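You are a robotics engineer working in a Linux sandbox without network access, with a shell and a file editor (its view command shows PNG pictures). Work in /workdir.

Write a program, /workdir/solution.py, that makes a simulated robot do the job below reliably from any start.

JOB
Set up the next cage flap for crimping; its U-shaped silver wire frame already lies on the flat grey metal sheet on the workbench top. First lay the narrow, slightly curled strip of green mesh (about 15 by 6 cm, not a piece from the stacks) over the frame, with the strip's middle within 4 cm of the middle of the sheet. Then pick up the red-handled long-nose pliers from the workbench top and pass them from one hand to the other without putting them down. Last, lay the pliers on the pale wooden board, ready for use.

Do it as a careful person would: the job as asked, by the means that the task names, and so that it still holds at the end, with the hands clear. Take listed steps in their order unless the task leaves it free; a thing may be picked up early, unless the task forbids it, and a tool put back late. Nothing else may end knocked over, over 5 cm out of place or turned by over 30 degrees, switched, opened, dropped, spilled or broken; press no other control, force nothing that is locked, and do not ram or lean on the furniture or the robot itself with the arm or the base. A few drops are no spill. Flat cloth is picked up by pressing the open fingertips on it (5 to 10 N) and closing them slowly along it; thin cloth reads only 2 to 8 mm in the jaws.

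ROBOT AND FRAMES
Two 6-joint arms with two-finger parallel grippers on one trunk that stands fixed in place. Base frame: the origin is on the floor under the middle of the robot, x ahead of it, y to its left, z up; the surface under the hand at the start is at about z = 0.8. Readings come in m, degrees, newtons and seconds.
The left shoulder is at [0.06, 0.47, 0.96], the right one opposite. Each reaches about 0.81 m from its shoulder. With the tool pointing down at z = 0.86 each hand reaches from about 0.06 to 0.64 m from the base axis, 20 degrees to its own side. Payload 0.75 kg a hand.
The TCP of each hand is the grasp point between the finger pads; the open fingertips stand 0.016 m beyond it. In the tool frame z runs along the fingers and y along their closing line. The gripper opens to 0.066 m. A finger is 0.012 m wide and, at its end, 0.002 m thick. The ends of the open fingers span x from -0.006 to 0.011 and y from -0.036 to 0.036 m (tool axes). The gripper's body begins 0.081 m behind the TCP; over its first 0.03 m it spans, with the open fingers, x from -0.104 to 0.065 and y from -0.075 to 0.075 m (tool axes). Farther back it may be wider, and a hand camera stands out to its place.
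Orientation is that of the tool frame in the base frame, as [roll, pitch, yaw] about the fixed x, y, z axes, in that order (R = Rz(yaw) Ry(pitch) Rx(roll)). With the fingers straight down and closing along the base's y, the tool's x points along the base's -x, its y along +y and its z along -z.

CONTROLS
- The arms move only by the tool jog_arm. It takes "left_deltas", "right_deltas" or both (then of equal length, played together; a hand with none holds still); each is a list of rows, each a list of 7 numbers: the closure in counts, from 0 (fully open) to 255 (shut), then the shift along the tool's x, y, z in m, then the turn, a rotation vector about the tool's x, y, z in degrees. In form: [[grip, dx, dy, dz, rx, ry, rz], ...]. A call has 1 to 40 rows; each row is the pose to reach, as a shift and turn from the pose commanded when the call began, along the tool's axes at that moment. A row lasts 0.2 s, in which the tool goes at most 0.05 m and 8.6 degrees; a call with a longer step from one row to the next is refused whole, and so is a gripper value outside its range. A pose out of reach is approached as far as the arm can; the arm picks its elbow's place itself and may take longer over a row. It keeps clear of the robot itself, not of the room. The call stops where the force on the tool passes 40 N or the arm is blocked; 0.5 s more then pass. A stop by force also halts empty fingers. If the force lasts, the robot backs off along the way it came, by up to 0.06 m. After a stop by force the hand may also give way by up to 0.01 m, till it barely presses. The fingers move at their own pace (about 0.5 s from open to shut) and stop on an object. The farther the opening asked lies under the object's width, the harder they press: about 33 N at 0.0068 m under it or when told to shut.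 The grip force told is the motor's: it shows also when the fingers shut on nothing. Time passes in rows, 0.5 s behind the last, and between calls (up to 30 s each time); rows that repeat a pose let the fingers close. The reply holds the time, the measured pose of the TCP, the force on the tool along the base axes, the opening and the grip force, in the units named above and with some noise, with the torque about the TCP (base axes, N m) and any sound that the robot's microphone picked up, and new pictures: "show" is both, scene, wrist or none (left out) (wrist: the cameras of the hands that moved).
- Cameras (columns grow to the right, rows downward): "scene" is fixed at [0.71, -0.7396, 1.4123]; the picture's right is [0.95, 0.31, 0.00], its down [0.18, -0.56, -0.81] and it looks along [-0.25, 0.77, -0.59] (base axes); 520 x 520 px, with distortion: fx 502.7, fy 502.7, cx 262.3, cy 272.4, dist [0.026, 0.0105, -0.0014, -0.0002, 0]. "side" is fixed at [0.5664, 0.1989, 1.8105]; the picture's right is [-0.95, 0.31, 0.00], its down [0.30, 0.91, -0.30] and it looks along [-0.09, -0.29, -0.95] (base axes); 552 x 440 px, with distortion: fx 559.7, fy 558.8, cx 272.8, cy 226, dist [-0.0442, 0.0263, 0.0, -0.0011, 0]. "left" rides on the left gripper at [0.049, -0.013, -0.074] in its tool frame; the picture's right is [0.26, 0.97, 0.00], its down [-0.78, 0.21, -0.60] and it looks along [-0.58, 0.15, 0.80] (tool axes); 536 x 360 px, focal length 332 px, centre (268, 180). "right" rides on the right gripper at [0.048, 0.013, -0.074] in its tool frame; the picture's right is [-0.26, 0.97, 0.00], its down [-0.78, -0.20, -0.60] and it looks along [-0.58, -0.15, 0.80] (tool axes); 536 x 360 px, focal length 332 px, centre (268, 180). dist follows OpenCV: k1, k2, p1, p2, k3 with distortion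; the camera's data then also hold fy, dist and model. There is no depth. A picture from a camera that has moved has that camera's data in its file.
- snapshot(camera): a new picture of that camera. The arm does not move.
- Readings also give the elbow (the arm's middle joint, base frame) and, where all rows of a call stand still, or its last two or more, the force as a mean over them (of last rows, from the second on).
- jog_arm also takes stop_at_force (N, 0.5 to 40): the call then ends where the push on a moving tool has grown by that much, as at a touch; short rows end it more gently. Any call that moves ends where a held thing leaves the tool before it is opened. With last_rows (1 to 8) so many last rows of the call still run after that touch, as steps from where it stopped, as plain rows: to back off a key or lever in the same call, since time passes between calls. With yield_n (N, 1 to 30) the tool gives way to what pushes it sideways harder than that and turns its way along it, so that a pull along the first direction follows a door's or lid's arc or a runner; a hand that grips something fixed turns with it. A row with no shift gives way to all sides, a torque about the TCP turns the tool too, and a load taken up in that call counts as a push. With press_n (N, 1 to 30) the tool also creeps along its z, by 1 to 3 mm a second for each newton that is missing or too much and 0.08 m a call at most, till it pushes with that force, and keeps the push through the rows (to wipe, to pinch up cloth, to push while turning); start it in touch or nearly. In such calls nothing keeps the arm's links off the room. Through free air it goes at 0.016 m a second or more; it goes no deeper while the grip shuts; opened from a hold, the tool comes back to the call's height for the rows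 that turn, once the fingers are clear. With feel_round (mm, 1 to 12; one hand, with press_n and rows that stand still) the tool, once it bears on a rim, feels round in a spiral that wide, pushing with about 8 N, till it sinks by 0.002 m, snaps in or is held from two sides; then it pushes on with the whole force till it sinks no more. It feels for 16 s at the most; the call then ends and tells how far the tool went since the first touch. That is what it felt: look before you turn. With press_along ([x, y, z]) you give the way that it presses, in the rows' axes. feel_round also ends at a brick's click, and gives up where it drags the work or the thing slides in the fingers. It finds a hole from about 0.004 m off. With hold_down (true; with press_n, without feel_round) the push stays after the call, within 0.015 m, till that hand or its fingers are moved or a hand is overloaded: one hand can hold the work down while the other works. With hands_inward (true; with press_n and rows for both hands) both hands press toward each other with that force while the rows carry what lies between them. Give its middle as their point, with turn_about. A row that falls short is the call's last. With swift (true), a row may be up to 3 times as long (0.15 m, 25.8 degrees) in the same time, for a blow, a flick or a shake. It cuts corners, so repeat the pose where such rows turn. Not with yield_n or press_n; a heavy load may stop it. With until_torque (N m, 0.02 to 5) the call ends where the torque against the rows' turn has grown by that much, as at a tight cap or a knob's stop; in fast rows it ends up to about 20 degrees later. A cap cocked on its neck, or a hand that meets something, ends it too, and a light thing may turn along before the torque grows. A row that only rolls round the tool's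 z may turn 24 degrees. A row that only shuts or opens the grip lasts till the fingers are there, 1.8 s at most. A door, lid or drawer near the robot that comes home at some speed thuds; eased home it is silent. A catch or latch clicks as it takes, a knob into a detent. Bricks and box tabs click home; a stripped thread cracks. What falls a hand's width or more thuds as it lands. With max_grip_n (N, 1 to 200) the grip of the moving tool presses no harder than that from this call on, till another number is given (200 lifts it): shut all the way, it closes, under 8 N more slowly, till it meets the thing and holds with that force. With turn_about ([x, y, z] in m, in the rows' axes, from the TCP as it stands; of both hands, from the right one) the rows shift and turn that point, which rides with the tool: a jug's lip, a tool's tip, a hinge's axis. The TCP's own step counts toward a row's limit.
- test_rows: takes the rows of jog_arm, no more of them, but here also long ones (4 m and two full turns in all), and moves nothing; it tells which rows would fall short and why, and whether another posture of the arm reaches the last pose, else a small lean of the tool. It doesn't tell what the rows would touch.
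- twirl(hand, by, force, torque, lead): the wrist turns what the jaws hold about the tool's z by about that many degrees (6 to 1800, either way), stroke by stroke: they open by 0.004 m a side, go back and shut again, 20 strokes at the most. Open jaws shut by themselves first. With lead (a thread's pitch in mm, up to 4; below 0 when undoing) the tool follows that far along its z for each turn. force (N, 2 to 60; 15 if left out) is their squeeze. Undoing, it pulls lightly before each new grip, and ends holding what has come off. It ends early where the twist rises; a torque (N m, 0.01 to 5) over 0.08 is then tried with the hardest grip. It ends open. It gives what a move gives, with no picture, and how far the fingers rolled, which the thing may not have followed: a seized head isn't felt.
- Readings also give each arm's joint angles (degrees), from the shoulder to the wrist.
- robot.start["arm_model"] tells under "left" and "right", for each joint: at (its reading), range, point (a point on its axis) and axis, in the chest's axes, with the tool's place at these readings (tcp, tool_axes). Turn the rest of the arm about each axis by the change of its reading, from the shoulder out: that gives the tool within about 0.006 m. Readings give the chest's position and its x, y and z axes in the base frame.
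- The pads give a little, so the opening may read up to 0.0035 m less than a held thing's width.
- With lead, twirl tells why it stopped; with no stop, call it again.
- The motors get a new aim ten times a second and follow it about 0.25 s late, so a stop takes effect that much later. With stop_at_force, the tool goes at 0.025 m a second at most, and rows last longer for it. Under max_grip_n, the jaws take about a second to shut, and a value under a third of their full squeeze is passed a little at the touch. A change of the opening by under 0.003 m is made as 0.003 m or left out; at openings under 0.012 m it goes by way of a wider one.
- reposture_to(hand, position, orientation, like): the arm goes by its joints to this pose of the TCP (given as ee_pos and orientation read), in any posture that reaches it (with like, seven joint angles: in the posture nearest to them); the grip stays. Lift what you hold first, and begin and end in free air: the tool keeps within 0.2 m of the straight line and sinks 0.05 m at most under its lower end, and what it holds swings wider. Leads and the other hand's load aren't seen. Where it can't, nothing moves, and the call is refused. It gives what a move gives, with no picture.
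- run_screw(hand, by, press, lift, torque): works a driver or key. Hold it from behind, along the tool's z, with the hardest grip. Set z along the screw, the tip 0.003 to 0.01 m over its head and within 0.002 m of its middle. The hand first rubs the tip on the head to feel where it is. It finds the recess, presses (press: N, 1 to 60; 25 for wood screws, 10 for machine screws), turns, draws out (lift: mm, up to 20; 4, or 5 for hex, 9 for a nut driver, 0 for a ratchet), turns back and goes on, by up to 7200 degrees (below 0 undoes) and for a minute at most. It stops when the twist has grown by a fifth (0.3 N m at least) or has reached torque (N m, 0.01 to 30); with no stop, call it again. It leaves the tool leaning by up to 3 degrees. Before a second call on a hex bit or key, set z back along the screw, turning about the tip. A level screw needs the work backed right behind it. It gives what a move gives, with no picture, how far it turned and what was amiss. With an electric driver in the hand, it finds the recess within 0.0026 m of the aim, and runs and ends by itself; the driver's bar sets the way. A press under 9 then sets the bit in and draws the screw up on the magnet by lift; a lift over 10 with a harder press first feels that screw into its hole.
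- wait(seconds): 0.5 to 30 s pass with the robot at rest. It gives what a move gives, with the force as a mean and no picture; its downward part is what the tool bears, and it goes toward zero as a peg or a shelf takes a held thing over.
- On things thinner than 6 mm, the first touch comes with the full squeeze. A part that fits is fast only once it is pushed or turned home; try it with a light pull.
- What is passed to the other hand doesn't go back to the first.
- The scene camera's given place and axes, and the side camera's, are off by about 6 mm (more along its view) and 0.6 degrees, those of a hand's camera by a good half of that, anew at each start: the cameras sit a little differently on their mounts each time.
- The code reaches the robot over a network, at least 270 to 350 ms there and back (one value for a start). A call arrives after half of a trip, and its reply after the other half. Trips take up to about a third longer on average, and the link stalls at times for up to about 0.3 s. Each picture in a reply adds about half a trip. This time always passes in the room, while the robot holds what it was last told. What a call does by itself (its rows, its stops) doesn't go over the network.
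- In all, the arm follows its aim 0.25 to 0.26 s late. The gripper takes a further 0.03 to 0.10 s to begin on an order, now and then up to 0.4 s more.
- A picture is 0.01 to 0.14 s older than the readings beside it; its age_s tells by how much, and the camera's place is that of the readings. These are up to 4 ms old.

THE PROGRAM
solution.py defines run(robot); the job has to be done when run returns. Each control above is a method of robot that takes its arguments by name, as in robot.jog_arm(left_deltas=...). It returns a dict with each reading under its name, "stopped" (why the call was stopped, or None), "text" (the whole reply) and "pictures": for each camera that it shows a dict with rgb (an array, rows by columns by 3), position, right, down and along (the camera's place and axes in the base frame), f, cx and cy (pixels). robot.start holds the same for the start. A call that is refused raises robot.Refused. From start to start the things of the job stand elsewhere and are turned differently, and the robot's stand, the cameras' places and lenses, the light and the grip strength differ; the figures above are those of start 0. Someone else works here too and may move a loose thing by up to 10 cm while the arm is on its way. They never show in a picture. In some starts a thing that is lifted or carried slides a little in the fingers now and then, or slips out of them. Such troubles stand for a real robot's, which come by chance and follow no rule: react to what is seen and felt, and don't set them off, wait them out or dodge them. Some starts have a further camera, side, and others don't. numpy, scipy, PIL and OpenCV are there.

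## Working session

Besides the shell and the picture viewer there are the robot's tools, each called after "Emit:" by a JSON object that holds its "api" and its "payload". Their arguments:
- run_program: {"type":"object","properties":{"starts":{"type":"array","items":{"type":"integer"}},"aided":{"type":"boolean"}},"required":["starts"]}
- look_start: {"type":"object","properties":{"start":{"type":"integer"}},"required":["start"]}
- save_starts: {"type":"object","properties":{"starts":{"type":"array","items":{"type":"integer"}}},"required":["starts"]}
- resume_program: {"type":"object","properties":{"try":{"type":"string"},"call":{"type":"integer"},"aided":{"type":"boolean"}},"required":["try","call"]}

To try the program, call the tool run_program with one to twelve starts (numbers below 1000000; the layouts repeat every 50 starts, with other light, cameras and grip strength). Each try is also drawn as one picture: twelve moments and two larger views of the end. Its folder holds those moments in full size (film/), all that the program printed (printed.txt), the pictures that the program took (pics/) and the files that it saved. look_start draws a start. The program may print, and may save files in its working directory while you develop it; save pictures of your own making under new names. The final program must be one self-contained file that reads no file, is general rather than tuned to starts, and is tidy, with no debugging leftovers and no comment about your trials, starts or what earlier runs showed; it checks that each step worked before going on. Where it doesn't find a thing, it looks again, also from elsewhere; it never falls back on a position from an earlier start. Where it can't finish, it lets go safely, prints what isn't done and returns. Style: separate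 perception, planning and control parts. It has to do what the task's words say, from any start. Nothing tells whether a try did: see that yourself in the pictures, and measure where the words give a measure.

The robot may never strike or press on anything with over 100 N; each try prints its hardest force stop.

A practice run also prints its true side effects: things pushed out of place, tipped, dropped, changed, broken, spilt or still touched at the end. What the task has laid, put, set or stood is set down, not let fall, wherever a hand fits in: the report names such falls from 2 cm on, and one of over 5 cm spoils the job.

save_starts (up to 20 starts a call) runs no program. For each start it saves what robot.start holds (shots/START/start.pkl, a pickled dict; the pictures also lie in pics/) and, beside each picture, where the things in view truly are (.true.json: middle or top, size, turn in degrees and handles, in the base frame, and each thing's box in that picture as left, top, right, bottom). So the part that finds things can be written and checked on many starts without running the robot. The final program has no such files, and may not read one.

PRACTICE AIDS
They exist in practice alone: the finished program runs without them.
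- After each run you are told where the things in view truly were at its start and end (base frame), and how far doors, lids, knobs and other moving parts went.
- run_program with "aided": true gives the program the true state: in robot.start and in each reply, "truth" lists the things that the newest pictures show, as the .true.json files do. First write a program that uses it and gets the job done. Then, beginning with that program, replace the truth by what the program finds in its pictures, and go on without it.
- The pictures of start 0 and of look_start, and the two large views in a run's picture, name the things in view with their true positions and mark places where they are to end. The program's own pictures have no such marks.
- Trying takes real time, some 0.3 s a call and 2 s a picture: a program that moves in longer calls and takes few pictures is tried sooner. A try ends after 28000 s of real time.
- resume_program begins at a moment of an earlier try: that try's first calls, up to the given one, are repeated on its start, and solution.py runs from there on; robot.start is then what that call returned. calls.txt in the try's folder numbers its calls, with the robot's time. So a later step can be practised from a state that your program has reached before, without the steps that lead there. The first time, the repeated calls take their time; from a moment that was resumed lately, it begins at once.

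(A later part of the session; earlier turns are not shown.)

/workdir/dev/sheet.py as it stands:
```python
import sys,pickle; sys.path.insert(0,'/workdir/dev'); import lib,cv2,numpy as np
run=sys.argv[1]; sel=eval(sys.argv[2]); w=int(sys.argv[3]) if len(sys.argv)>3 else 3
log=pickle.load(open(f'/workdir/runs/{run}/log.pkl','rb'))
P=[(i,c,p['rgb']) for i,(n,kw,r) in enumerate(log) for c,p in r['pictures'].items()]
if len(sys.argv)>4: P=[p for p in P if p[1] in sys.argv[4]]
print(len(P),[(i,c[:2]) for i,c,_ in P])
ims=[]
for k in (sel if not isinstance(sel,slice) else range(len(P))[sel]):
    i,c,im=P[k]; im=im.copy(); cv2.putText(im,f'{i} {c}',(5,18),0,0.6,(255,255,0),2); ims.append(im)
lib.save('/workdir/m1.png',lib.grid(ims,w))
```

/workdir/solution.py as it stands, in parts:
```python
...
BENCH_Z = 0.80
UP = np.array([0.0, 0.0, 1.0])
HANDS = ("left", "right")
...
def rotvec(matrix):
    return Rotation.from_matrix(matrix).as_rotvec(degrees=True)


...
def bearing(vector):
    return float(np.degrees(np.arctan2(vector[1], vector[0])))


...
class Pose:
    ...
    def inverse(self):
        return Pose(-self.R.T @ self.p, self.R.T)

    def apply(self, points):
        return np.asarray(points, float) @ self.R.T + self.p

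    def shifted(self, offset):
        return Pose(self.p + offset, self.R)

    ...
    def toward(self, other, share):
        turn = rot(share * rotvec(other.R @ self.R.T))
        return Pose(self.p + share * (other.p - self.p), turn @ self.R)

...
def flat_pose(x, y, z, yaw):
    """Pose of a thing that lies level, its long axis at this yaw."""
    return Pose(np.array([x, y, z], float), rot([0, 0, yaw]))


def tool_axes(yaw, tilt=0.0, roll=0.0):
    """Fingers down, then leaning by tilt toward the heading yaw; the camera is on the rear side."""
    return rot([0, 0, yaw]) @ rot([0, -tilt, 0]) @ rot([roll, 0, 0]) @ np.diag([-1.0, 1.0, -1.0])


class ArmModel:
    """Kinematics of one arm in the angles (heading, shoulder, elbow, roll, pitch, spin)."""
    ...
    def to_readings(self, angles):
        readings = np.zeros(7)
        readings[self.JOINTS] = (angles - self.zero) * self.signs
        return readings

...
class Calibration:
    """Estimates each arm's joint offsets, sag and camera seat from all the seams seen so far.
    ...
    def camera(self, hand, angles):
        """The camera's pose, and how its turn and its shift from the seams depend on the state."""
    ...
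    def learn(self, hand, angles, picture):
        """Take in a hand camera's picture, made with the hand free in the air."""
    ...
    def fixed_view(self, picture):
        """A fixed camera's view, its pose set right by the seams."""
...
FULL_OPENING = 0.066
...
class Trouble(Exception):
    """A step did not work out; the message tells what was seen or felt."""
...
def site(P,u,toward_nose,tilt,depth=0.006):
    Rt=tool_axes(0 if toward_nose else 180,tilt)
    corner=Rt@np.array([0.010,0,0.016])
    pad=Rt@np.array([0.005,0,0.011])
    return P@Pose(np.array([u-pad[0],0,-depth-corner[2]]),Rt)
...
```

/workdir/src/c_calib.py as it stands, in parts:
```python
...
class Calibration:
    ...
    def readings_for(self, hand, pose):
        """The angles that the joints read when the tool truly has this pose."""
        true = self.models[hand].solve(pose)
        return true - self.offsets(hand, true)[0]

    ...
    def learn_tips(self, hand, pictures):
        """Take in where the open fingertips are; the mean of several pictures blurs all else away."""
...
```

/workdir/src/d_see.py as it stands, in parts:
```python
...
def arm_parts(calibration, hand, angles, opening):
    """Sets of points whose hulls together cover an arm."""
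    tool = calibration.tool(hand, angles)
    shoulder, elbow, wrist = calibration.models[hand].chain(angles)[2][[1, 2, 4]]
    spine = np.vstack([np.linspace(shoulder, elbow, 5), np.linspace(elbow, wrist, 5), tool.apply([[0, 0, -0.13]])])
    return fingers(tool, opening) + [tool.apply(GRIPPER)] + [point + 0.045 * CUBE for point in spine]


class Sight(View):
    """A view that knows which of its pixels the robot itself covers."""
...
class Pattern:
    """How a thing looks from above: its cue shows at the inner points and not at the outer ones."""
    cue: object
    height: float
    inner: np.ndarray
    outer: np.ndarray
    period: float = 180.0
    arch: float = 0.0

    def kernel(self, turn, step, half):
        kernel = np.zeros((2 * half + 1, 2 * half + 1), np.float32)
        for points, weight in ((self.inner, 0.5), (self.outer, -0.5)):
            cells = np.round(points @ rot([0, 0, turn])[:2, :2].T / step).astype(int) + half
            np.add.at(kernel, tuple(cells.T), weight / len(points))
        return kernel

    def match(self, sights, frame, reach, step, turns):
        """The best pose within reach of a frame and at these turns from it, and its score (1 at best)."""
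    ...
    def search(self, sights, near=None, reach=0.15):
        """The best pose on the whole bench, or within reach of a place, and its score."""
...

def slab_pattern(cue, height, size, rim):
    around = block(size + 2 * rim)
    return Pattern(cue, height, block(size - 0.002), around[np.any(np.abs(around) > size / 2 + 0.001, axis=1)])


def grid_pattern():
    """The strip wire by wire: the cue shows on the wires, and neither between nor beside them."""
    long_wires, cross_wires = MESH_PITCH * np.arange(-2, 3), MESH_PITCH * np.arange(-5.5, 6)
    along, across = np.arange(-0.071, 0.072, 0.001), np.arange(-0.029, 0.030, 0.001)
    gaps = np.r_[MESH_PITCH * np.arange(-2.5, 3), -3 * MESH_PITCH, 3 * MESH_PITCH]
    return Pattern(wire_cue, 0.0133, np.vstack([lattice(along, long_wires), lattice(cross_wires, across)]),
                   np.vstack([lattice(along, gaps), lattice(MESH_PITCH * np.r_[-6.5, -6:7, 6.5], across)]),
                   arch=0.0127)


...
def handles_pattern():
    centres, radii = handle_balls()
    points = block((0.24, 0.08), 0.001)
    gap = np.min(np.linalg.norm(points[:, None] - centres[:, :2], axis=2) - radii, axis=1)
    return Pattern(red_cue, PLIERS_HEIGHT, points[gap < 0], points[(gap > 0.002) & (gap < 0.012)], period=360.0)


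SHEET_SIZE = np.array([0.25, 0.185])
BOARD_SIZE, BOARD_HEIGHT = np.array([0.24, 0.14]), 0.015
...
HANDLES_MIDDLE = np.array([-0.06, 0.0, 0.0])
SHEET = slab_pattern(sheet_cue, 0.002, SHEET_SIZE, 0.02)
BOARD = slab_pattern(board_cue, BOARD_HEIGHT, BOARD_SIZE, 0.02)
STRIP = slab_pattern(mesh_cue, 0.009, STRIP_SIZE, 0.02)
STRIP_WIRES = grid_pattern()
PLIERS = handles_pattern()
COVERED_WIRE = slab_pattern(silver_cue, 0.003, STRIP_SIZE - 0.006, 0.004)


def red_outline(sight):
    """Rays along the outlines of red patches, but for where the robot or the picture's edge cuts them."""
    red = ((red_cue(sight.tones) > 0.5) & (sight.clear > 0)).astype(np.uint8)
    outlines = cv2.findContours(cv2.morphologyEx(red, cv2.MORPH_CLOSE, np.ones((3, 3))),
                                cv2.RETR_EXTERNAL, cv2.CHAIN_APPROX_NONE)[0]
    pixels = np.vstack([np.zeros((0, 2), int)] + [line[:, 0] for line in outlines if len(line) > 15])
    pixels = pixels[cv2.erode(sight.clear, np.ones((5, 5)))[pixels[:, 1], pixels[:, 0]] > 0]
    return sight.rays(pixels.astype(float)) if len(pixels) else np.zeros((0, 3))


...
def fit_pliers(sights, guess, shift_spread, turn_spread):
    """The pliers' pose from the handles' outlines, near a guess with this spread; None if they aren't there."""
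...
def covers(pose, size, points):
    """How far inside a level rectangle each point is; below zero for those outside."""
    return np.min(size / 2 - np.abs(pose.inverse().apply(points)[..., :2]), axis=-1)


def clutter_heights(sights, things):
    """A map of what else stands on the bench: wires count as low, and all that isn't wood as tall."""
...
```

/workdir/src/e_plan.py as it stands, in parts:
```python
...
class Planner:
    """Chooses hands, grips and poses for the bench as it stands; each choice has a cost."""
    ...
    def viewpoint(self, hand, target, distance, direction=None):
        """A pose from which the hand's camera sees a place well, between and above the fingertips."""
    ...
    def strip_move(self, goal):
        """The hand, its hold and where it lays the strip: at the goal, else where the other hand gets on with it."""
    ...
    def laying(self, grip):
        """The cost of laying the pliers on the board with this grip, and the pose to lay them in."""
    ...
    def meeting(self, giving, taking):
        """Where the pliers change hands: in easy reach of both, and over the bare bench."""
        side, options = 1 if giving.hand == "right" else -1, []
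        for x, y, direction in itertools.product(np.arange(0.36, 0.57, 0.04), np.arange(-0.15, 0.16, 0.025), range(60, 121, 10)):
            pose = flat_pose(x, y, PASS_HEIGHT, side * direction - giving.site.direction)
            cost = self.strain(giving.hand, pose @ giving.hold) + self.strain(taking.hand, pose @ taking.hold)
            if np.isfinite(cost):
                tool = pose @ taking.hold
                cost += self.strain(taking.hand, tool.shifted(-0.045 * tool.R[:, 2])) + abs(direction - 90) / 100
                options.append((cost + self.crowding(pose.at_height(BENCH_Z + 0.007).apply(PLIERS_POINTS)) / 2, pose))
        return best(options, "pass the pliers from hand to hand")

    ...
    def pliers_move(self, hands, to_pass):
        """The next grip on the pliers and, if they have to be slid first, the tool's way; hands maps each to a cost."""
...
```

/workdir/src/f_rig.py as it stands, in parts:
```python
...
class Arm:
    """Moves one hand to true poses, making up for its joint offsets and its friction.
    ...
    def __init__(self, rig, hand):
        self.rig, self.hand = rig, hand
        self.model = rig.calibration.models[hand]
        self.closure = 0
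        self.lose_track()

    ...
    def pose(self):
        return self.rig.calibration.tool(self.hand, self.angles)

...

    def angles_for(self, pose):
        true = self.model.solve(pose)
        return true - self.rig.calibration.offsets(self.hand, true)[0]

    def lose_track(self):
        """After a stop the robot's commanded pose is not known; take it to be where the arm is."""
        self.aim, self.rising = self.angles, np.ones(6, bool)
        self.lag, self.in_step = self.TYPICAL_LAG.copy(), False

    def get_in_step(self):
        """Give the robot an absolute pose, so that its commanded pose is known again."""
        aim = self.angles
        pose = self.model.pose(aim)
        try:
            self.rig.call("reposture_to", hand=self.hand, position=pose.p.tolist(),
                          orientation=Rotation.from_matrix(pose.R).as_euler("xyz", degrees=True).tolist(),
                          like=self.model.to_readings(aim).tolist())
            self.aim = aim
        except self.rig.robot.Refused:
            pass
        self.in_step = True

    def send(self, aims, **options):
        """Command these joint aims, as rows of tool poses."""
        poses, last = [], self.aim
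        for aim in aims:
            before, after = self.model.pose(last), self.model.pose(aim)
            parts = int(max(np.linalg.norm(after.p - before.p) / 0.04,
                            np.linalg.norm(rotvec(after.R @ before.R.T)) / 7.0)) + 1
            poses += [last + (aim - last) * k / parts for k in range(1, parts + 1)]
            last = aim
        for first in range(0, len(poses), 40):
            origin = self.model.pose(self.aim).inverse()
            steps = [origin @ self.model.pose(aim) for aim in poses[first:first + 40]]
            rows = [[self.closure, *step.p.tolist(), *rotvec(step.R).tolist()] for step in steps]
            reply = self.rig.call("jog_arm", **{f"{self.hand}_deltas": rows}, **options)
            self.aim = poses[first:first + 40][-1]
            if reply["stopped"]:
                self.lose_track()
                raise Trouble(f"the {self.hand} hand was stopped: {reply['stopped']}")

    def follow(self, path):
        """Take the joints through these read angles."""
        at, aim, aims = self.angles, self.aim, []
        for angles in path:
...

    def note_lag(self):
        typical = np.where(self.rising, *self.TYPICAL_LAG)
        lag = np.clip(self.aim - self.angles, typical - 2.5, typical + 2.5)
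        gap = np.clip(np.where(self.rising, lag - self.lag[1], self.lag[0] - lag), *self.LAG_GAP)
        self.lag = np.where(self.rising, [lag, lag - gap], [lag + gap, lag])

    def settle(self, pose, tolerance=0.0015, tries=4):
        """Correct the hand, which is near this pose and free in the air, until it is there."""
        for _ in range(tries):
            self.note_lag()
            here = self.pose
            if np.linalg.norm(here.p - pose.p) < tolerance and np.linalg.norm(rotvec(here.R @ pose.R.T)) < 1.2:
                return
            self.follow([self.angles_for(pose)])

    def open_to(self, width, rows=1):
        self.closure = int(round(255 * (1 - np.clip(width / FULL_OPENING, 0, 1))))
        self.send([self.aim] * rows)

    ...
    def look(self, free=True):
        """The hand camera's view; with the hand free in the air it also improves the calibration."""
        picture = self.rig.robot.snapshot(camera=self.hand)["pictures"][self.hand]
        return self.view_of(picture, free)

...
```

```bash
cd /workdir; python3 - <<'E'
s=open('src/f_rig.py').read()
a=s.index('    def angles_for');b=s.index('    def note_lag')
s=s[:a]+'''    def lose_track(self):
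        """After a stop the robot's commanded pose is not known; take it to be where the arm is."""
        self.aim, self.rising = self.angles, np.ones(6, bool)
        self.lag, self.in_step = self.TYPICAL_LAG.copy(), False

    def get_in_step(self):
        """Give the robot an absolute pose that holds the arm still, so that its command is known again."""
        if self.in_step:
            return
        aim = self.angles + self.TYPICAL_LAG.mean(axis=0)
        pose = self.model.pose(aim)
        try:
            self.rig.call("reposture_to", hand=self.hand, position=pose.p.tolist(),
                          orientation=Rotation.from_matrix(pose.R).as_euler("xyz", degrees=True).tolist(),
                          like=self.model.to_readings(aim).tolist())
            self.aim = aim
        except self.rig.robot.Refused:
            pass
        self.in_step = True

    def send(self, aims, **options):
        """Command these joint aims, as rows of tool poses."""
        poses, last = [], self.aim
        for aim in aims:
            before, after = self.model.pose(last), self.model.pose(aim)
            parts = int(max(np.linalg.norm(after.p - before.p) / 0.04,
                            np.linalg.norm(rotvec(after.R @ before.R.T)) / 7.0)) + 1
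            poses += [last + (aim - last) * k / parts for k in range(1, parts + 1)]
            last = aim
        for first in range(0, len(poses), 40):
            origin = self.model.pose(self.aim).inverse()
            steps = [origin @ self.model.pose(aim) for aim in poses[first:first + 40]]
            rows = [[self.closure, *step.p.tolist(), *rotvec(step.R).tolist()] for step in steps]
            try:
                reply = self.rig.call("jog_arm", **{f"{self.hand}_deltas": rows}, **options)
            except self.rig.robot.Refused as refusal:
                self.lose_track()
                raise Trouble(f"a move of the {self.hand} hand was refused: {refusal}")
            self.aim = poses[first:first + 40][-1]
            if reply["stopped"] or "out of reach" in reply["text"]:
                self.lose_track()
                raise Trouble(f"the {self.hand} hand was stopped: {reply['stopped'] or 'out of reach'}")

    def follow(self, path):
        """Take the joints through these read angles."""
        self.get_in_step()
        at, aim, aims = self.angles, self.aim, []
        for angles in path:
            moves = np.abs(angles - at) > self.DEAD_BAND
            self.rising = np.where(moves, angles > at, self.rising)
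            at = np.where(moves, angles, at)
            aim = np.where(moves, angles + np.where(self.rising, *self.lag), aim)
            aim = np.clip(aim, self.model.low + 0.3, self.model.high - 0.3)
            aim[2] = max(aim[2], 3.0)
            aims.append(aim)
        self.send(aims)

    def swing(self, pose, load=None):
        """Go to a pose through free air, all joints turning evenly; neither hand nor load dips on the way."""
        points = TOOL_POINTS if load is None else np.vstack([TOOL_POINTS, load])
        floor = min(end.apply(points)[:, 2].min() for end in (self.pose, pose))
        start, goal = self.angles, self.calibration.readings_for(self.hand, pose)
        steps = max(np.linalg.norm(pose.p - self.pose.p) / 0.03, np.abs(goal - start).max() / 6.0)
        shares = np.linspace(0, 1, int(steps * (1.0 if load is None else 1.5)) + 3)[1:]
        path = [start + (goal - start) * (share + share ** 2 * (3 - 2 * share)) / 2 for share in shares]
        for angles in path[:-1]:
            lowest = min(self.calibration.tool(self.hand, angles).apply(points), key=lambda point: point[2])
            lever = np.linalg.norm(lowest[:2] - self.model.shoulder[:2])
            angles[1] -= np.degrees(max(floor - 0.002 - lowest[2], 0.0) / lever)
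        self.follow(path)
        self.note_lag()

    def trace(self, poses, step=0.01):
        """Go through poses in straight lines, by this much a row."""
        path = []
        for start, end in zip([self.pose] + poses, poses):
            steps = int(max(np.linalg.norm(end.p - start.p) / step,
                            np.linalg.norm(rotvec(end.R @ start.R.T)) / (300 * step))) + 1
            path += [start.toward(end, k / steps) for k in range(1, steps + 1)]
        self.follow([self.calibration.readings_for(self.hand, pose) for pose in path])

'''+s[b:]
s=s.replace("self.follow([self.angles_for(pose)])","self.trace([pose], 0.005)")
s=s.replace('''        self.rig, self.hand = rig, hand
        self.model = rig.calibration.models[hand]
''','''        self.rig, self.hand, self.calibration = rig, hand, rig.calibration
        self.model = rig.calibration.models[hand]
''').replace("return self.rig.calibration.tool(self.hand, self.angles)","return self.calibration.tool(self.hand, self.angles)")
a=s.index('    def open_to')
s=s[:a]+'''    def arrive(self, pose, load=None):
        self.swing(pose, load)
        self.settle(pose)

    def open_to(self, width):
        self.get_in_step()
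        self.closure = int(round(255 * (1 - np.clip(width / FULL_OPENING, 0, 1))))
        self.send([self.aim] * 2)

    def squeeze(self, force):
        """Shut the fingers with this force; tells how wide the thing between them is."""
        self.closure = 255
        self.send([self.aim] * 4, max_grip_n=force)
        return self.width


@dataclass(frozen=True)
class Shot:
    """A picture, with each arm's angles and opening at its time."""
    camera: str
    picture: dict
    postures: dict


class Rig:
    """The robot with its newest readings, its calibration, its two arms and its cameras."""

    def __init__(self, robot):
        self.robot, self.reply = robot, robot.start
        self.calibration = Calibration(robot.start, {hand: ArmModel(robot.start, hand) for hand in HANDS})
        self.arms = {hand: Arm(self, hand) for hand in HANDS}
        self.room_cameras = [name for name in robot.start["pictures"] if name not in HANDS]
        self.room_poses = {}

    def call(self, control, **arguments):
        self.reply = getattr(self.robot, control)(**arguments)
        return self.reply

    def shoot(self, camera, learn=True):
        """Take a picture; that of an empty hand in free air also improves the calibration."""
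        picture = self.robot.snapshot(camera=camera)["pictures"][camera]
        if learn and camera in HANDS:
            self.calibration.learn(camera, self.arms[camera].angles, picture)
        return Shot(camera, picture, {hand: (arm.angles, arm.width) for hand, arm in self.arms.items()})

    def sight(self, shot):
        """A shot, placed by the calibration as it stands."""
        parts = {hand: arm_parts(self.calibration, hand, *shot.postures[hand]) for hand in HANDS}
        if shot.camera in HANDS:
            pose = self.calibration.camera(shot.camera, shot.postures[shot.camera][0])[0]
            return Sight(shot.picture, pose, parts[shot.camera][:2] + parts[OTHER[shot.camera]])
        if shot.camera not in self.room_poses:
            self.room_poses[shot.camera] = self.calibration.fixed_view(shot.picture).pose
        return Sight(shot.picture, self.room_poses[shot.camera], parts["left"] + parts["right"])

    def sights(self, shots):
        return [self.sight(shot) for shot in shots]

    def room_sights(self):
        return self.sights([self.shoot(camera) for camera in self.room_cameras])
'''
open('src/f_rig.py','w').write(s)
s=open('src/d_see.py').read()
s=s.replace('''    period: float = 180.0
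    arch''','''    enough: float
    period: float = 180.0
    arch''')
s=s.replace("def slab_pattern(cue, height, size, rim):","def slab_pattern(cue, height, size, rim, enough):").replace("size / 2 + 0.001, axis=1)])","size / 2 + 0.001, axis=1)], enough)")
s=s.replace("                   arch=0.0127)","                   0.1, arch=0.0127)").replace("(gap < 0.012)], period=360.0)","(gap < 0.012)], 0.35, 360.0)")
s=s.replace("SHEET_SIZE, 0.02)","SHEET_SIZE, 0.02, 0.6)").replace("BOARD_SIZE, 0.02)","BOARD_SIZE, 0.02, 0.55)").replace("STRIP_SIZE, 0.02)","STRIP_SIZE, 0.02, 0.4)").replace("STRIP_SIZE - 0.006, 0.004)","STRIP_SIZE - 0.006, 0.004, 0.0)")
s=s.replace('''

def red_outline(''','''PATTERNS = {"sheet": SHEET, "board": BOARD, "strip": STRIP, "pliers": PLIERS}


def fit_strip(sight, guess, reach):
    """The strip's pose from its wires, near a guess; None if they aren't there."""
    pose, score = STRIP_WIRES.match([sight], guess, reach, 0.001, np.arange(-5.0, 5.1, 1.0))
    if score < STRIP_WIRES.enough:
        return None
    return STRIP_WIRES.match([sight], pose, 0.002, 0.0006, np.arange(-1.0, 1.1, 0.5))[0]


def red_outline(''')
open('src/d_see.py','w').write(s)
E
cat > src/g_job.py <<'E'


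# ======================================================================================
# Control: the job, step by step
# ======================================================================================

# Poses for looking over the bench, as x, y, z, yaw and tilt; the further ones are for a second look.
ROUNDS = {"left": [(0.30, 0.30, 1.05, -90, -5), (0.40, 0.10, 1.0, 60, 0), (0.52, 0.15, 0.98, -40, 25),
                   (0.22, 0.18, 1.08, 0, -10)],
          "right": [(0.24, -0.03, 1.0, 0, -10), (0.37, -0.15, 1.0, 90, -10), (0.38, -0.10, 1.0, -70, 0),
                    (0.54, -0.14, 0.98, 35, 25)]}
FURTHER_ROUNDS = {"left": [(0.42, 0.30, 1.04, 0, 10), (0.45, 0.12, 1.02, -20, 5), (0.28, 0.10, 1.0, -110, -10)],
                  "right": [(0.40, -0.25, 1.06, 0, 10), (0.45, -0.10, 1.02, 20, 5), (0.28, -0.10, 1.0, 110, -10)]}
RESTS = {"left": (0.22, 0.38, 1.08, 0, -10), "right": (0.24, -0.33, 1.08, 0, -10)}
VIEW_DISTANCES = {"sheet": 0.28, "board": 0.28, "strip": 0.21, "pliers": 0.2}
STRIP_SQUEEZE, FULL_SQUEEZE = 6, 200
HANDLE_WIDTHS = (0.007, 0.016)


def tool_pose(x, y, z, yaw, tilt):
    return Pose(np.array([x, y, z]), tool_axes(yaw, tilt))


def apart(one, other):
    return np.linalg.norm(one.p[:2] - other.p[:2])


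class Job:
    """Does the steps in their order; each is checked, and tried anew from a fresh look if it fails."""

    def __init__(self, robot):
        self.rig = Rig(robot)
        self.arms = self.rig.arms
        self.things, self.clutter = {}, None
        self.loads = {}
        self.resting = set()
        self.first_hand = self.second_hand = None
        self.to_do = ["lay the strip over the frame", "pass the pliers from hand to hand", "lay the pliers on the board"]

    def planner(self, *without):
        return Planner(self.rig.calibration, {name: pose for name, pose in self.things.items() if name not in without},
                       self.clutter)

    # ---- Hands -------------------------------------------------------------------------

    def rest(self, hand):
        """Take an empty hand up and out of the way."""
        arm = self.arms[hand]
        if hand not in self.resting:
            if arm.pose.p[2] < BENCH_Z + 0.09:
                self.back_off(arm)
            arm.swing(tool_pose(*RESTS[hand]))
            self.resting.add(hand)
        if arm.closure:
            arm.open_to(FULL_OPENING)

    def use(self, hand):
        """This hand's arm, with the other hand out of its way."""
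        self.rest(OTHER[hand])
        self.resting.discard(hand)
        return self.arms[hand]

    @staticmethod
    def back_off(arm):
        """Draw the fingers up, and then back along themselves."""
        pose = arm.pose
        arm.trace([pose.shifted(0.012 * UP - 0.01 * pose.R[:, 2]), pose.shifted(0.04 * UP - 0.04 * pose.R[:, 2])], 0.008)

    def let_go(self, arm):
        opening = self.loads.pop(arm.hand)[2]
        arm.open_to(opening)
        self.back_off(arm)
        arm.open_to(FULL_OPENING)

    def grasp(self, arm, name, hold, opening, force, widths):
        """Shut the fingers on a thing and check that it is as wide as it should be."""
        self.loads[arm.hand] = (name, hold, opening, widths)
        width = arm.squeeze(force)
        if not widths[0] < width < widths[1]:
            self.let_go(arm)
            raise Trouble(f"the {arm.hand} hand read {width * 1000:.0f} mm on the {name}")

    def check_hold(self, arm):
        name, _, _, widths = self.loads[arm.hand]
        if not widths[0] < arm.width < widths[1]:
            raise Trouble(f"the {name} shifted in the {arm.hand} hand, which reads {arm.width * 1000:.0f} mm")

    def carry(self, arm, goal):
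        """Take the held thing to a pose in the air."""
        name, hold, _, _ = self.loads[arm.hand]
        self.things[name] = goal
        arm.arrive(goal @ hold, hold.inverse().apply(STRIP_POINTS if name == "strip" else PLIERS_POINTS))
        self.check_hold(arm)

    def set_down(self, arm, goal):
        """Lower the held thing till it rests in this pose, and let go of it."""
        name, hold, _, _ = self.loads[arm.hand]
        self.things[name] = goal
        above = (goal @ hold).shifted(0.012 * UP)
        arm.trace([above], 0.008)
        arm.settle(above, 0.002, 2)
        arm.trace([(goal @ hold).shifted(-0.002 * UP)], 0.004)
        self.let_go(arm)

    def recover(self):
        """Set down whatever is held where it is, and take both hands away."""
        if len(self.loads) == 2:
            self.let_go(self.arms[OTHER[self.second_hand or OTHER[self.first_hand]]])
        for hand, (name, hold, _, _) in list(self.loads.items()):
            arm = self.arms[hand]
            here = arm.pose @ hold.inverse()
            self.things[name] = self.resting_pose(name, here)
            if arm.width > 0.001:
                self.set_down(arm, self.things[name])
            else:
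                self.let_go(arm)
        for hand in sorted(HANDS, key=lambda hand: hand == self.first_hand):
            self.rest(hand)

    def persist(self, step, tries):
        """Repeat a step until it tells that it is done."""
        reason = "it took too many moves"
        for _ in range(tries):
            try:
                if step():
                    return
            except Trouble as trouble:
                reason = str(trouble)
                print(f"Trying again: {reason}.")
                self.withdraw()
        raise Trouble(reason)

    def withdraw(self):
        for _ in range(4):
            try:
                return self.recover()
            except Trouble as trouble:
                print(f"While withdrawing, {trouble}.")

    # ---- Looking -----------------------------------------------------------------------

    def look_round(self, rounds):
        shots = []
        for hand in HANDS:
            arm = self.use(hand)
            for place in rounds[hand]:
                arm.swing(tool_pose(*place))
                shots.append(self.rig.shoot(hand))
            self.rest(hand)
            shots.append(self.rig.shoot(hand))
        return shots + [self.rig.shoot(camera) for camera in self.rig.room_cameras]

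    def note(self, name, sights, near=None):
        """Look for a thing in these sights and keep its pose; tells whether it is there."""
        pose, score = PATTERNS[name].search(sights, near)
        if score > PATTERNS[name].enough:
            self.things[name] = pose
        return score > PATTERNS[name].enough

    def survey(self):
        """Calibrate the hands and find the things of the job and what else stands about."""
        shots = [self.rig.shoot(hand) for hand in HANDS]
        for rounds in (ROUNDS, FURTHER_ROUNDS):
            shots += self.look_round(rounds)
            for hand in HANDS:
                self.rig.calibration.learn_tips(hand, [shot.picture for shot in shots if shot.camera == hand])
            sights = self.rig.sights(shots)
            missing = [name for name in PATTERNS if not self.note(name, sights)]
            if not missing:
                self.clutter = clutter_heights(sights, self.things)
                return True
        raise Trouble(f"no {' and no '.join(missing)} could be seen")

    def search_everywhere(self, name):
        for hand in HANDS:
            self.rest(hand)
        if not self.note(name, self.rig.room_sights(), self.things[name].p):
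            if not any(self.note(name, self.rig.sights(self.look_round(rounds))) for rounds in (ROUNDS, FURTHER_ROUNDS)):
                raise Trouble(f"the {name} could not be seen")

    def inspect(self, hand, name):
        """Look at a thing from above, following it if it has moved; gives the shot that shows it."""
        for _ in range(4):
            last = self.things[name]
            middle = last.apply(HANDLES_MIDDLE if name == "pliers" else np.zeros(3))
            self.use(hand).swing(self.planner().viewpoint(hand, middle, VIEW_DISTANCES[name]))
            shot = self.rig.shoot(hand)
            if not self.note(name, [self.rig.sight(shot)], middle):
                self.search_everywhere(name)
            elif apart(self.things[name], last) < 0.035:
                return shot
        raise Trouble(f"the {hand} hand's camera did not find the {name}")

    def has_moved(self, name, hand):
        """Look whether the sheet or the board is still in its place, and note its new one if not."""
        sights = self.rig.room_sights() + [self.rig.sight(self.rig.shoot(hand, learn=False))]
        pose, score = PATTERNS[name].search(sights, self.things[name].p)
        if score < PATTERNS[name].match(sights, self.things[name], 0.015, 0.0015, (-3.0, 0.0, 3.0))[1] + 0.1:
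            return False
        self.things[name] = pose
        return True

    def resting_pose(self, name, pose):
        """The pose in which a thing would lie level on what is under it."""
        middle = pose.apply(PLIERS_MIDDLE if name == "pliers" else np.zeros(3))
        support = max(height * (covers(self.things[base], size, middle) > 0) for base, size, height in
                      (("sheet", SHEET_SIZE, 0.004), ("board", BOARD_SIZE, BOARD_HEIGHT)))
        return flat_pose(*pose.p[:2], BENCH_Z + support + (PLIERS if name == "pliers" else STRIP_WIRES).height, pose.yaw)

    def measure_strip(self, shot, reach):
        pose = fit_strip(self.rig.sight(shot), self.resting_pose("strip", self.things["strip"]), reach)
        if pose is None:
            raise Trouble("the strip's wires did not show where they were expected")
        self.things["strip"] = pose
        return pose

    def measure_pliers(self, shots):
        guess = self.resting_pose("pliers", self.things["pliers"])
        pose = fit_pliers(self.rig.sights(shots), guess, (0.008, 0.008, 0.001), (1.0, 1.0, 6.0))
        if pose is None:
            raise Trouble("the pliers' handles did not show where they were expected")
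        self.things["pliers"] = self.resting_pose("pliers", pose)
        return self.things["pliers"]

    # ---- The strip ---------------------------------------------------------------------

    def strip_goal(self):
        """Where the strip covers most of the frame, close to the sheet's middle."""
        sight = self.rig.sight(self.inspect("right", "sheet"))
        goal = COVERED_WIRE.match([sight], self.things["sheet"], 0.011, 0.0015, np.arange(-12.0, 12.1, 3.0))[0]
        return self.things["sheet"].inverse() @ self.resting_pose("strip", goal)

    def take_strip(self, arm, hold):
        """Come down over the strip, lining the fingers up with its edges, and grip it."""
        for height, reach in ((0.05, 0.014), (0.02, 0.005), (0.02, 0.005)):
            arm.arrive((self.things["strip"] @ hold).shifted(height * UP))
            tool = self.measure_strip(self.rig.shoot(arm.hand), reach) @ hold
            if height < 0.03 and abs((arm.pose.p - tool.p) @ tool.R[:, 1]) < 0.001:
                break
        arm.trace([tool], 0.004)
        if arm.pose.p[2] > tool.p[2] + 0.005:
            raise Trouble("the fingers did not get down beside the strip")
        self.grasp(arm, "strip", hold, FULL_OPENING, STRIP_SQUEEZE, (0.052, 0.064))

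    def move_strip(self):
        """Move the strip once; tells whether it then lies over the frame."""
        hand = self.planner("strip").strip_move(self.things["sheet"] @ self.strip_place)[0]
        self.measure_strip(self.inspect(hand, "strip"), 0.016)
        chosen, hold, goal = self.planner("strip").strip_move(self.things["sheet"] @ self.strip_place)
        if chosen != hand:
            return False
        arm = self.arms[hand]
        self.take_strip(arm, hold)
        arm.trace([arm.pose.shifted(0.04 * UP)], 0.008)
        self.carry(arm, goal.shifted(0.03 * UP))
        on_sheet = self.things["sheet"].inverse() @ goal
        if self.has_moved("sheet", hand) and np.linalg.norm(on_sheet.p) < 0.04:
            goal = self.things["sheet"] @ on_sheet
            self.carry(arm, goal.shifted(0.03 * UP))
        self.set_down(arm, goal)
        return self.strip_is_laid()

    def strip_is_laid(self):
        sight = self.rig.sight(self.inspect("right", "sheet"))
        return self.note("strip", [sight], self.things["sheet"].p) and apart(self.things["strip"], self.things["sheet"]) < 0.03

    # ---- The pliers --------------------------------------------------------------------

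    def take_pliers(self, grip, shot, widths):
        """Come down on the pliers as they lie, after a last look from close by, and grip them."""
        arm, before = self.arms[grip.hand], self.things["pliers"]
        arm.arrive((before @ grip.hold).shifted(0.03 * UP))
        tool = self.measure_pliers([shot, self.rig.shoot(grip.hand)]) @ grip.hold
        if apart(self.things["pliers"], before) > 0.012:
            raise Trouble("the pliers are not where they were")
        arm.open_to(grip.site.opening)
        arm.trace([tool.shifted(0.016 * UP)], 0.005)
        arm.settle(tool.shifted(0.016 * UP), 0.001)
        arm.trace([tool.shifted(-0.001 * UP)], 0.004)
        if arm.pose.p[2] > tool.p[2] + 0.005:
            raise Trouble("the fingers did not get down beside the pliers")
        self.grasp(arm, "pliers", grip.hold, grip.site.opening, FULL_SQUEEZE, widths)

    def pick_pliers(self):
        """Pick the pliers up and give the grip, or bring them nearer to that and give None."""
        def plan():
            if self.second_hand:
                return self.planner().pliers_move({self.second_hand: 0}, to_pass=False)
            return self.planner().pliers_move({hand: 6 * (self.first_hand == OTHER[hand]) for hand in HANDS}, to_pass=True)

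        hand = plan()[0].hand
        shot = self.inspect(hand, "pliers")
        self.measure_pliers([shot])
        grip, way = plan()
        if grip.hand != hand:
            shot = self.inspect(grip.hand, "pliers")
            self.measure_pliers([shot])
        arm = self.arms[grip.hand]
        self.take_pliers(grip, shot, HANDLE_WIDTHS if way is None else (0.0015, 0.02))
        self.first_hand = grip.hand
        if way is None:
            arm.trace([arm.pose.shifted(0.05 * UP)], 0.008)
            self.check_hold(arm)
            return grip
        arm.trace([pose.shifted(0.003 * UP) for pose in way], 0.008)
        arm.trace([way[-1]], 0.004)
        self.things["pliers"] = self.resting_pose("pliers", arm.pose @ replace(grip, tilt=np.degrees(np.arccos(-way[-1].R[2, 2]))).hold.inverse())
        self.let_go(arm)
        return None

    def held_pliers(self, shots, guess):
        pose = fit_pliers(self.rig.sights(shots), guess, 0.008, 5.0)
        if pose is None:
            raise Trouble("the pliers' handles did not show in the other hand")
        return pose

    def pass_pliers(self):
        giving = self.pick_pliers()
        if giving is None:
            return False
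        planner = self.planner()
        taking = planner.taking(giving)[1]
        giver, taker = self.arms[giving.hand], self.arms[taking.hand]
        self.carry(giver, planner.meeting(giving, taking))
        self.resting.discard(taker.hand)
        pliers = giver.pose @ giving.hold.inverse()
        aslant = bearing((pliers @ taking.hold).R[:, 2]) * 0.4
        taker.swing(planner.viewpoint(taker.hand, pliers.apply(HANDLES_MIDDLE), 0.24, aslant))
        shots = [self.rig.shoot(taker.hand)]
        tool = self.held_pliers(shots, pliers) @ taking.hold
        taker.arrive(tool.shifted(-0.045 * tool.R[:, 2]))
        shots.append(self.rig.shoot(taker.hand))
        tool = self.held_pliers(shots, pliers) @ taking.hold
        if tool.R[:, 2] @ giver.pose.R[:, 2] > np.cos(np.radians(PASS_ANGLE - 8)):
            raise Trouble("the pliers hang too far askew for the other hand")
        taker.open_to(taking.site.opening)
        taker.trace([tool.shifted(-0.024 * tool.R[:, 2])], 0.005)
        taker.settle(tool.shifted(-0.024 * tool.R[:, 2]), 0.001)
        taker.trace([tool], 0.004)
        taker.settle(tool, 0.002, 1)
        self.grasp(taker, "pliers", taking.hold, taking.site.opening, FULL_SQUEEZE, HANDLE_WIDTHS)
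        self.second_hand, self.taking = taker.hand, taking
        self.let_go(giver)
        self.check_hold(taker)
        return True

    def lay_pliers(self):
        """Lay the pliers on the board, picking them up again if they were lost; tells whether they lie there."""
        grip = self.taking if self.second_hand in self.loads else self.pick_pliers()
        if grip is None:
            return False
        arm = self.use(grip.hand)
        for _ in range(3):
            goal = self.planner().laying(grip)[1]
            if goal is None:
                raise Trouble("the board is out of reach")
            self.carry(arm, goal.shifted(0.03 * UP))
            if not self.has_moved("board", grip.hand):
                break
        self.set_down(arm, goal)
        return self.pliers_are_laid()

    def pliers_are_laid(self):
        shot = self.inspect(self.second_hand, "board")
        if not self.note("pliers", [self.rig.sight(shot)], self.things["pliers"].p):
            return False
        return covers(self.things["board"], BOARD_SIZE, self.measure_pliers([shot]).apply(PLIERS_POINTS)).min() > -0.005

    # ---- The whole job -----------------------------------------------------------------

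    def do(self):
        self.persist(self.survey, 2)
        self.strip_place = self.strip_goal()
        for step, tries in ((self.move_strip, 7), (self.pass_pliers, 10), (self.lay_pliers, 7)):
            self.persist(step, tries)
            self.to_do.pop(0)


def run(robot):
    job = Job(robot)
    try:
        job.do()
        print("Done: the strip lies over the frame, and the pliers changed hands and lie on the board.")
    except Trouble as trouble:
        print(f"Not done: {'; '.join(job.to_do)}. In the end {trouble}.")
    job.withdraw()
E
cat > dev/log.py <<'E'


# ---- development logging ----
import pickle,traceback
np.set_printoptions(suppress=True,linewidth=200,precision=1)
NOTES=[]
def note(*a):
    NOTES.append(' '.join(str(x) for x in a))
class Logged:
    def __init__(s,robot):
        s._r=robot; s.start=robot.start; s.Refused=robot.Refused; s.log=[('start',{},robot.start)]
    def __getattr__(s,name):
        def f(**kw):
            r=getattr(s._r,name)(**kw); s.log.append((name,kw,r))
            odd=[l for l in r['text'].split('\n') if l!='taken' and not l.startswith(('left_','right_','time_s','chest','left joints allow','right joints allow'))]
            if odd: note('   !',len(s.log)-1,name,odd)
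            return r
        return f
    def save(s): pickle.dump(s.log,open('log.pkl','wb'))
def fmt(x):
    if isinstance(x,Pose): return f'({x.p[0]:.3f},{x.p[1]:.3f},{x.p[2]:.3f} y{x.yaw:.0f} t{np.degrees(np.arccos(min(1,abs(x.R[2,2])))):.0f})'
    if isinstance(x,Grip): return f"[{x.hand[0]} {'END' if x.site==END else 'NECK' if x.site==NECK else (x.site.u,x.site.v)} t{x.tilt} k{x.skew}]"
    if isinstance(x,Arm): return x.hand[0]
    if isinstance(x,(float,np.floating)): return f'{x:.4g}'
    if isinstance(x,tuple): return '<'+' '.join(fmt(y) for y in x)+'>'
    if isinstance(x,list): return f'[{len(x)}]'
    if isinstance(x,(Shot,Sight,np.ndarray,dict)): return '.'
    return str(x)
LOG=[None]
def spy(cls,name,extra=None):
    f=getattr(cls,name)
    def g(self,*a,**k):
        try: r=f(self,*a,**k)
        except Trouble as e:
            note(len(LOG[0].log)-1,name,*map(fmt,a),'RAISED',e); raise
        note(len(LOG[0].log)-1,name,*map(fmt,a),'->',fmt(r),extra(self,*a) if extra else ''); return r
    setattr(cls,name,g)
def _e(arm,pose):
    h=arm.pose; return f"err {pose.R.T@(h.p-pose.p)*1e3} dz {(h.p-pose.p)[2]*1e3:.1f} {np.linalg.norm(rotvec(h.R@pose.R.T)):.1f} F {arm.rig.reply[arm.hand+'_ft_force']} e{arm.angles[2]:.0f} p{arm.angles[4]:.0f}"
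spy(Arm,'trace',lambda s,p,*a:_e(s,p[-1])); spy(Arm,'swing',lambda s,p,*a:_e(s,p)); spy(Arm,'squeeze')
spy(Pattern,'search',lambda s,*a:s.cue.__name__)
for n in ('strip_move','pliers_move','meeting'): spy(Planner,n)
for n in ('measure_strip','measure_pliers','held_pliers','has_moved','strip_is_laid','pliers_are_laid','set_down','search_everywhere'): spy(Job,n)
_run=run
def run(robot):
    robot=LOG[0]=Logged(robot)
    try: _run(robot)
    except Exception: print(traceback.format_exc()[-900:])
    finally:
        robot.save(); open('notes.txt','w').write('\n'.join(NOTES)+'\n')
E
cat > dev/mk.sh <<'E'
#!/bin/bash
# usage: mk.sh [extra.py]  (all parts + logging + optional experiment); mk.sh final
cd /workdir
if [ "$1" = final ]; then cat src/[a-g]_*.py > solution.py; else cat src/[a-g]_*.py dev/log.py $1 > solution.py; fi
python3 -m py_compile solution.py
E
dev/mk.sh
```

```text
(no output)
```

Emit:
{"api": "run_program", "payload": {"starts": [21,9], "aided": true}}

```text
start 21: the program ran to its end; ended at 90 s after 47 calls; force stops 0; side effects: none; picture: runs/018_start21/film.png
truly, at the start (base frame, m): curled fifteen by six centimetre mesh panel middle [0.37, 0.043, 0.807], turned 94.0 degrees; zinc sheet middle [0.41, -0.18, 0.801], turned -90.0 degrees; long-nose pliers middle [0.537, -0.015, 0.807], turned 25.0 degrees; cage base board middle [0.38, 0.2, 0.807], turned 0.0 degrees; wire frame middle [0.451, -0.159, 0.803], turned -90.0 degrees; long-nose pliers handle middle [0.508, -0.002, 0.807], turned to 0.0 degrees (shut 0.0, open 30.0); finished mesh flap middle [0.596, 0.352, 0.829], turned 138.0 degrees; finished mesh flap middle [0.597, 0.344, 0.822], turned 138.0 degrees; finished mesh flap middle [0.602, 0.354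, 0.836], turned 139.0 degrees; finished mesh flap middle [0.601, 0.346, 0.825], turned 137.0 degrees; finished mesh flap middle [0.597, 0.356, 0.832], turned 134.0 degrees; finished mesh flap middle [0.59, 0.35, 0.815], turned 135.0 degrees; finished mesh flap middle [0.594, 0.344, 0.812], turned 136.0 degrees; finished mesh flap middle [0.592, 0.346, 0.808], turned 137.0 degrees; finished mesh flap middle [0.591, 0.361, 0.819], turned 131.0 degrees; finished mesh flap middle [0.591, 0.348, 0.802], turned 131.0 degrees
truly, at the end (base frame, m): curled fifteen by six centimetre mesh panel middle [0.37, 0.043, 0.807], turned 94.0 degrees; zinc sheet middle [0.41, -0.18, 0.801], turned -90.0 degrees; long-nose pliers middle [0.537, -0.015, 0.807], turned 25.0 degrees; cage base board middle [0.38, 0.2, 0.807], turned 0.0 degrees; wire frame middle [0.451, -0.159, 0.803], turned -90.0 degrees; water bottle middle [0.589, -0.381, 0.899], turned -70.0 degrees
truly, parts that move: long-nose pliers handle turns from 0 (shut) to 30 (open) degrees: 0 at the start, 0 to 0 on the way, 0 at the end; row of wire ends turns from 0 (shut) to 100 (open) degrees: -0 at the start, -0 to -0 on the way, -0 at the end
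Not done: lay the strip over the frame; pass the pliers from hand to hand; lay the pliers on the board. In the end the right hand's camera did not find the sheet.

start 9: the program ran to its end; ended at 90 s after 47 calls; force stops 0; side effects: none; picture: runs/018_start9/film.png
truly, at the start (base frame, m): curled fifteen by six centimetre mesh panel middle [0.384, -0.058, 0.807], turned 57.0 degrees; zinc sheet middle [0.41, -0.23, 0.801], turned -90.0 degrees; long-nose pliers middle [0.673, -0.04, 0.807], turned 136.0 degrees; cage base board middle [0.354, 0.159, 0.807], turned 96.0 degrees; wire frame middle [0.451, -0.209, 0.803], turned -90.0 degrees; bottle cap middle [0.589, -0.431, 0.995], turned -70.0 degrees; water bottle middle [0.589, -0.431, 0.899], turned -70.0 degrees
truly, at the end (base frame, m): curled fifteen by six centimetre mesh panel middle [0.384, -0.058, 0.807], turned 57.0 degrees; zinc sheet middle [0.41, -0.23, 0.801], turned -90.0 degrees; long-nose pliers middle [0.673, -0.04, 0.807], turned 136.0 degrees; cage base board middle [0.354, 0.159, 0.807], turned 96.0 degrees; wire frame middle [0.451, -0.209, 0.803], turned -90.0 degrees; bottle cap middle [0.589, -0.431, 0.995], turned -70.0 degrees; water bottle middle [0.589, -0.431, 0.899], turned -70.0 degrees
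truly, parts that move: long-nose pliers handle turns from 0 (shut) to 30 (open) degrees: 0 at the start, 0 to 0 on the way, 0 at the end; row of wire tips turns from 0 (shut) to 120 (open) degrees: -0 at the start, -0 to -0 on the way, -0 at the end; row of wire tips turns from 0 (shut) to 120 (open) degrees: -0 at the start, -0 to -0 on the way, -0 at the end
Not done: lay the strip over the frame; pass the pliers from hand to hand; lay the pliers on the board. In the end the right hand's camera did not find the sheet.
```

```bash
cd /workdir; cat runs/018_start21/notes.txt | cut -c1-200; python3 dev/sheet.py 018_start21 'slice(10,18)' 4 'left right'
```

```text
4 swing (0.240,-0.330,1.080 y180 t10) -> None err [ 1.5 -0.3 -5. ] dz 5.2 1.3 F [9.4, 7.3, 5.1] e95 p99
6 swing (0.300,0.300,1.050 y90 t5) -> None err [ 0.6 -0.1 -4.3] dz 4.3 1.0 F [11.8, -9.4, 6.3] e92 p87
8 swing (0.400,0.100,1.000 y-120 t0) -> None err [0.8 0.7 0.5] dz -0.5 0.4 F [-17.9, 18.1, -7.7] e47 p90
10 swing (0.520,0.150,0.980 y140 t25) -> None err [4.6 0.2 8.3] dz -9.4 1.1 F [20.1, -13.9, 2.1] e63 p54
12 swing (0.220,0.180,1.080 y180 t10) -> None err [-0.9 -0.6 -3.4] dz 3.2 1.2 F [9.5, -13.4, 5.4] e78 p96
14 swing (0.220,0.380,1.080 y180 t10) -> None err [ 3.   1.8 -3.2] dz 3.7 0.8 F [11.4, -6.2, 6.8] e101 p102
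16 swing (0.240,-0.030,1.000 y180 t10) -> None err [-1.2 -0.5  3.4] dz -3.5 0.5 F [-7.7, -17.8, -5.0] e53 p92
18 swing (0.370,-0.150,1.000 y-90 t10) -> None err [-1.1 -0.6  4.6] dz -4.8 0.8 F [11.5, 15.5, 0.7] e59 p93
20 swing (0.380,-0.100,1.000 y110 t0) -> None err [-0.   0.1 -0.4] dz 0.4 0.3 F [-11.9, -14.9, -4.0] e52 p88
22 swing (0.540,-0.140,0.980 y-145 t25) -> None err [2.1 1.3 1.3] dz -2.1 0.6 F [-5.4, -2.7, 2.6] e55 p58
24 swing (0.240,-0.330,1.080 y180 t10) -> None err [ 1.6 -2.2 -3.2] dz 3.4 1.6 F [9.6, 6.5, 4.2] e96 p99
27 search [14] None -> <(0.404,-0.180,0.802 y0 t0) 0.9572> sheet_cue
27 search [14] None -> <(0.371,0.201,0.815 y0 t0) 0.9224> board_cue
27 search [14] None -> <(0.362,0.043,0.809 y94 t0) 0.6743> mesh_cue
27 search [14] None -> <(0.546,0.006,0.807 y28 t0) 0.7514> red_cue
28 swing (0.354,-0.202,0.989 y-140 t0) -> None err [ 1.7 -1.4  2. ] dz -2.0 0.8 F [-9.7, -9.3, -2.4] e81 p77
29 search [1] . -> <(0.402,-0.180,0.802 y-1 t0) 0.5801> sheet_cue
30 swing (0.240,-0.330,1.080 y180 t10) -> None err [-1.9  0.6 -1.7] dz 1.4 0.6 F [10.3, 8.4, 4.6] e95 p99
32 search [2] . -> <(0.404,-0.180,0.802 y0 t0) 0.9577> sheet_cue
32 search_everywhere sheet -> None 
33 swing (0.353,-0.203,0.989 y-140 t0) -> None err [ 1.7  0.8 -1.3] dz 1.3 0.4 F [-9.6, -10.6, -1.9] e81 p77
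34 search [1] . -> <(0.404,-0.180,0.802 y-1 t0) 0.5863> sheet_cue
35 swing (0.240,-0.330,1.080 y180 t10) -> None err [-0.   1.9  0.5] dz -0.5 0.5 F [9.1, 8.2, 3.7] e95 p99
37 search [2] . -> <(0.404,-0.180,0.802 y0 t0) 0.9571> sheet_cue
37 search_everywhere sheet -> None 
38 swing (0.353,-0.203,0.989 y-140 t0) -> None err [ 1.8 -1.3  2.8] dz -2.8 0.9 F [-10.0, -9.8, -3.4] e81 p77
39 search [1] . -> <(0.404,-0.180,0.802 y-1 t0) 0.5831> sheet_cue
40 swing (0.240,-0.330,1.080 y180 t10) -> None err [-0.5 -0.1 -1. ] dz 0.9 0.4 F [10.3, 7.2, 5.3] e95 p100
42 search [2] . -> <(0.404,-0.180,0.802 y0 t0) 0.9565> sheet_cue
42 search_everywhere sheet -> None 
43 swing (0.353,-0.203,0.989 y-140 t0) -> None err [-0.7 -0.5  0.9] dz -0.9 0.6 F [-9.9, -10.3, -3.2] e81 p77
44 search [1] . -> <(0.404,-0.180,0.802 y-1 t0) 0.5792> sheet_cue
45 swing (0.240,-0.330,1.080 y180 t10) -> None err [ 1.6  0.4 -0.1] dz 0.3 0.5 F [10.1, 7.4, 4.9] e95 p99
47 search [2] . -> <(0.404,-0.180,0.802 y0 t0) 0.9568> sheet_cue
47 search_everywhere sheet -> None 
18 [(0, 'ri'), (0, 'le'), (1, 'le'), (2, 'ri'), (7, 'le'), (9, 'le'), (11, 'le'), (13, 'le'), (15, 'le'), (17, 'ri'), (19, 'ri'), (21, 'ri'), (23, 'ri'), (25, 'ri'), (29, 'ri'), (34, 'ri'), (39, 'ri'), (44, 'ri')]
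```

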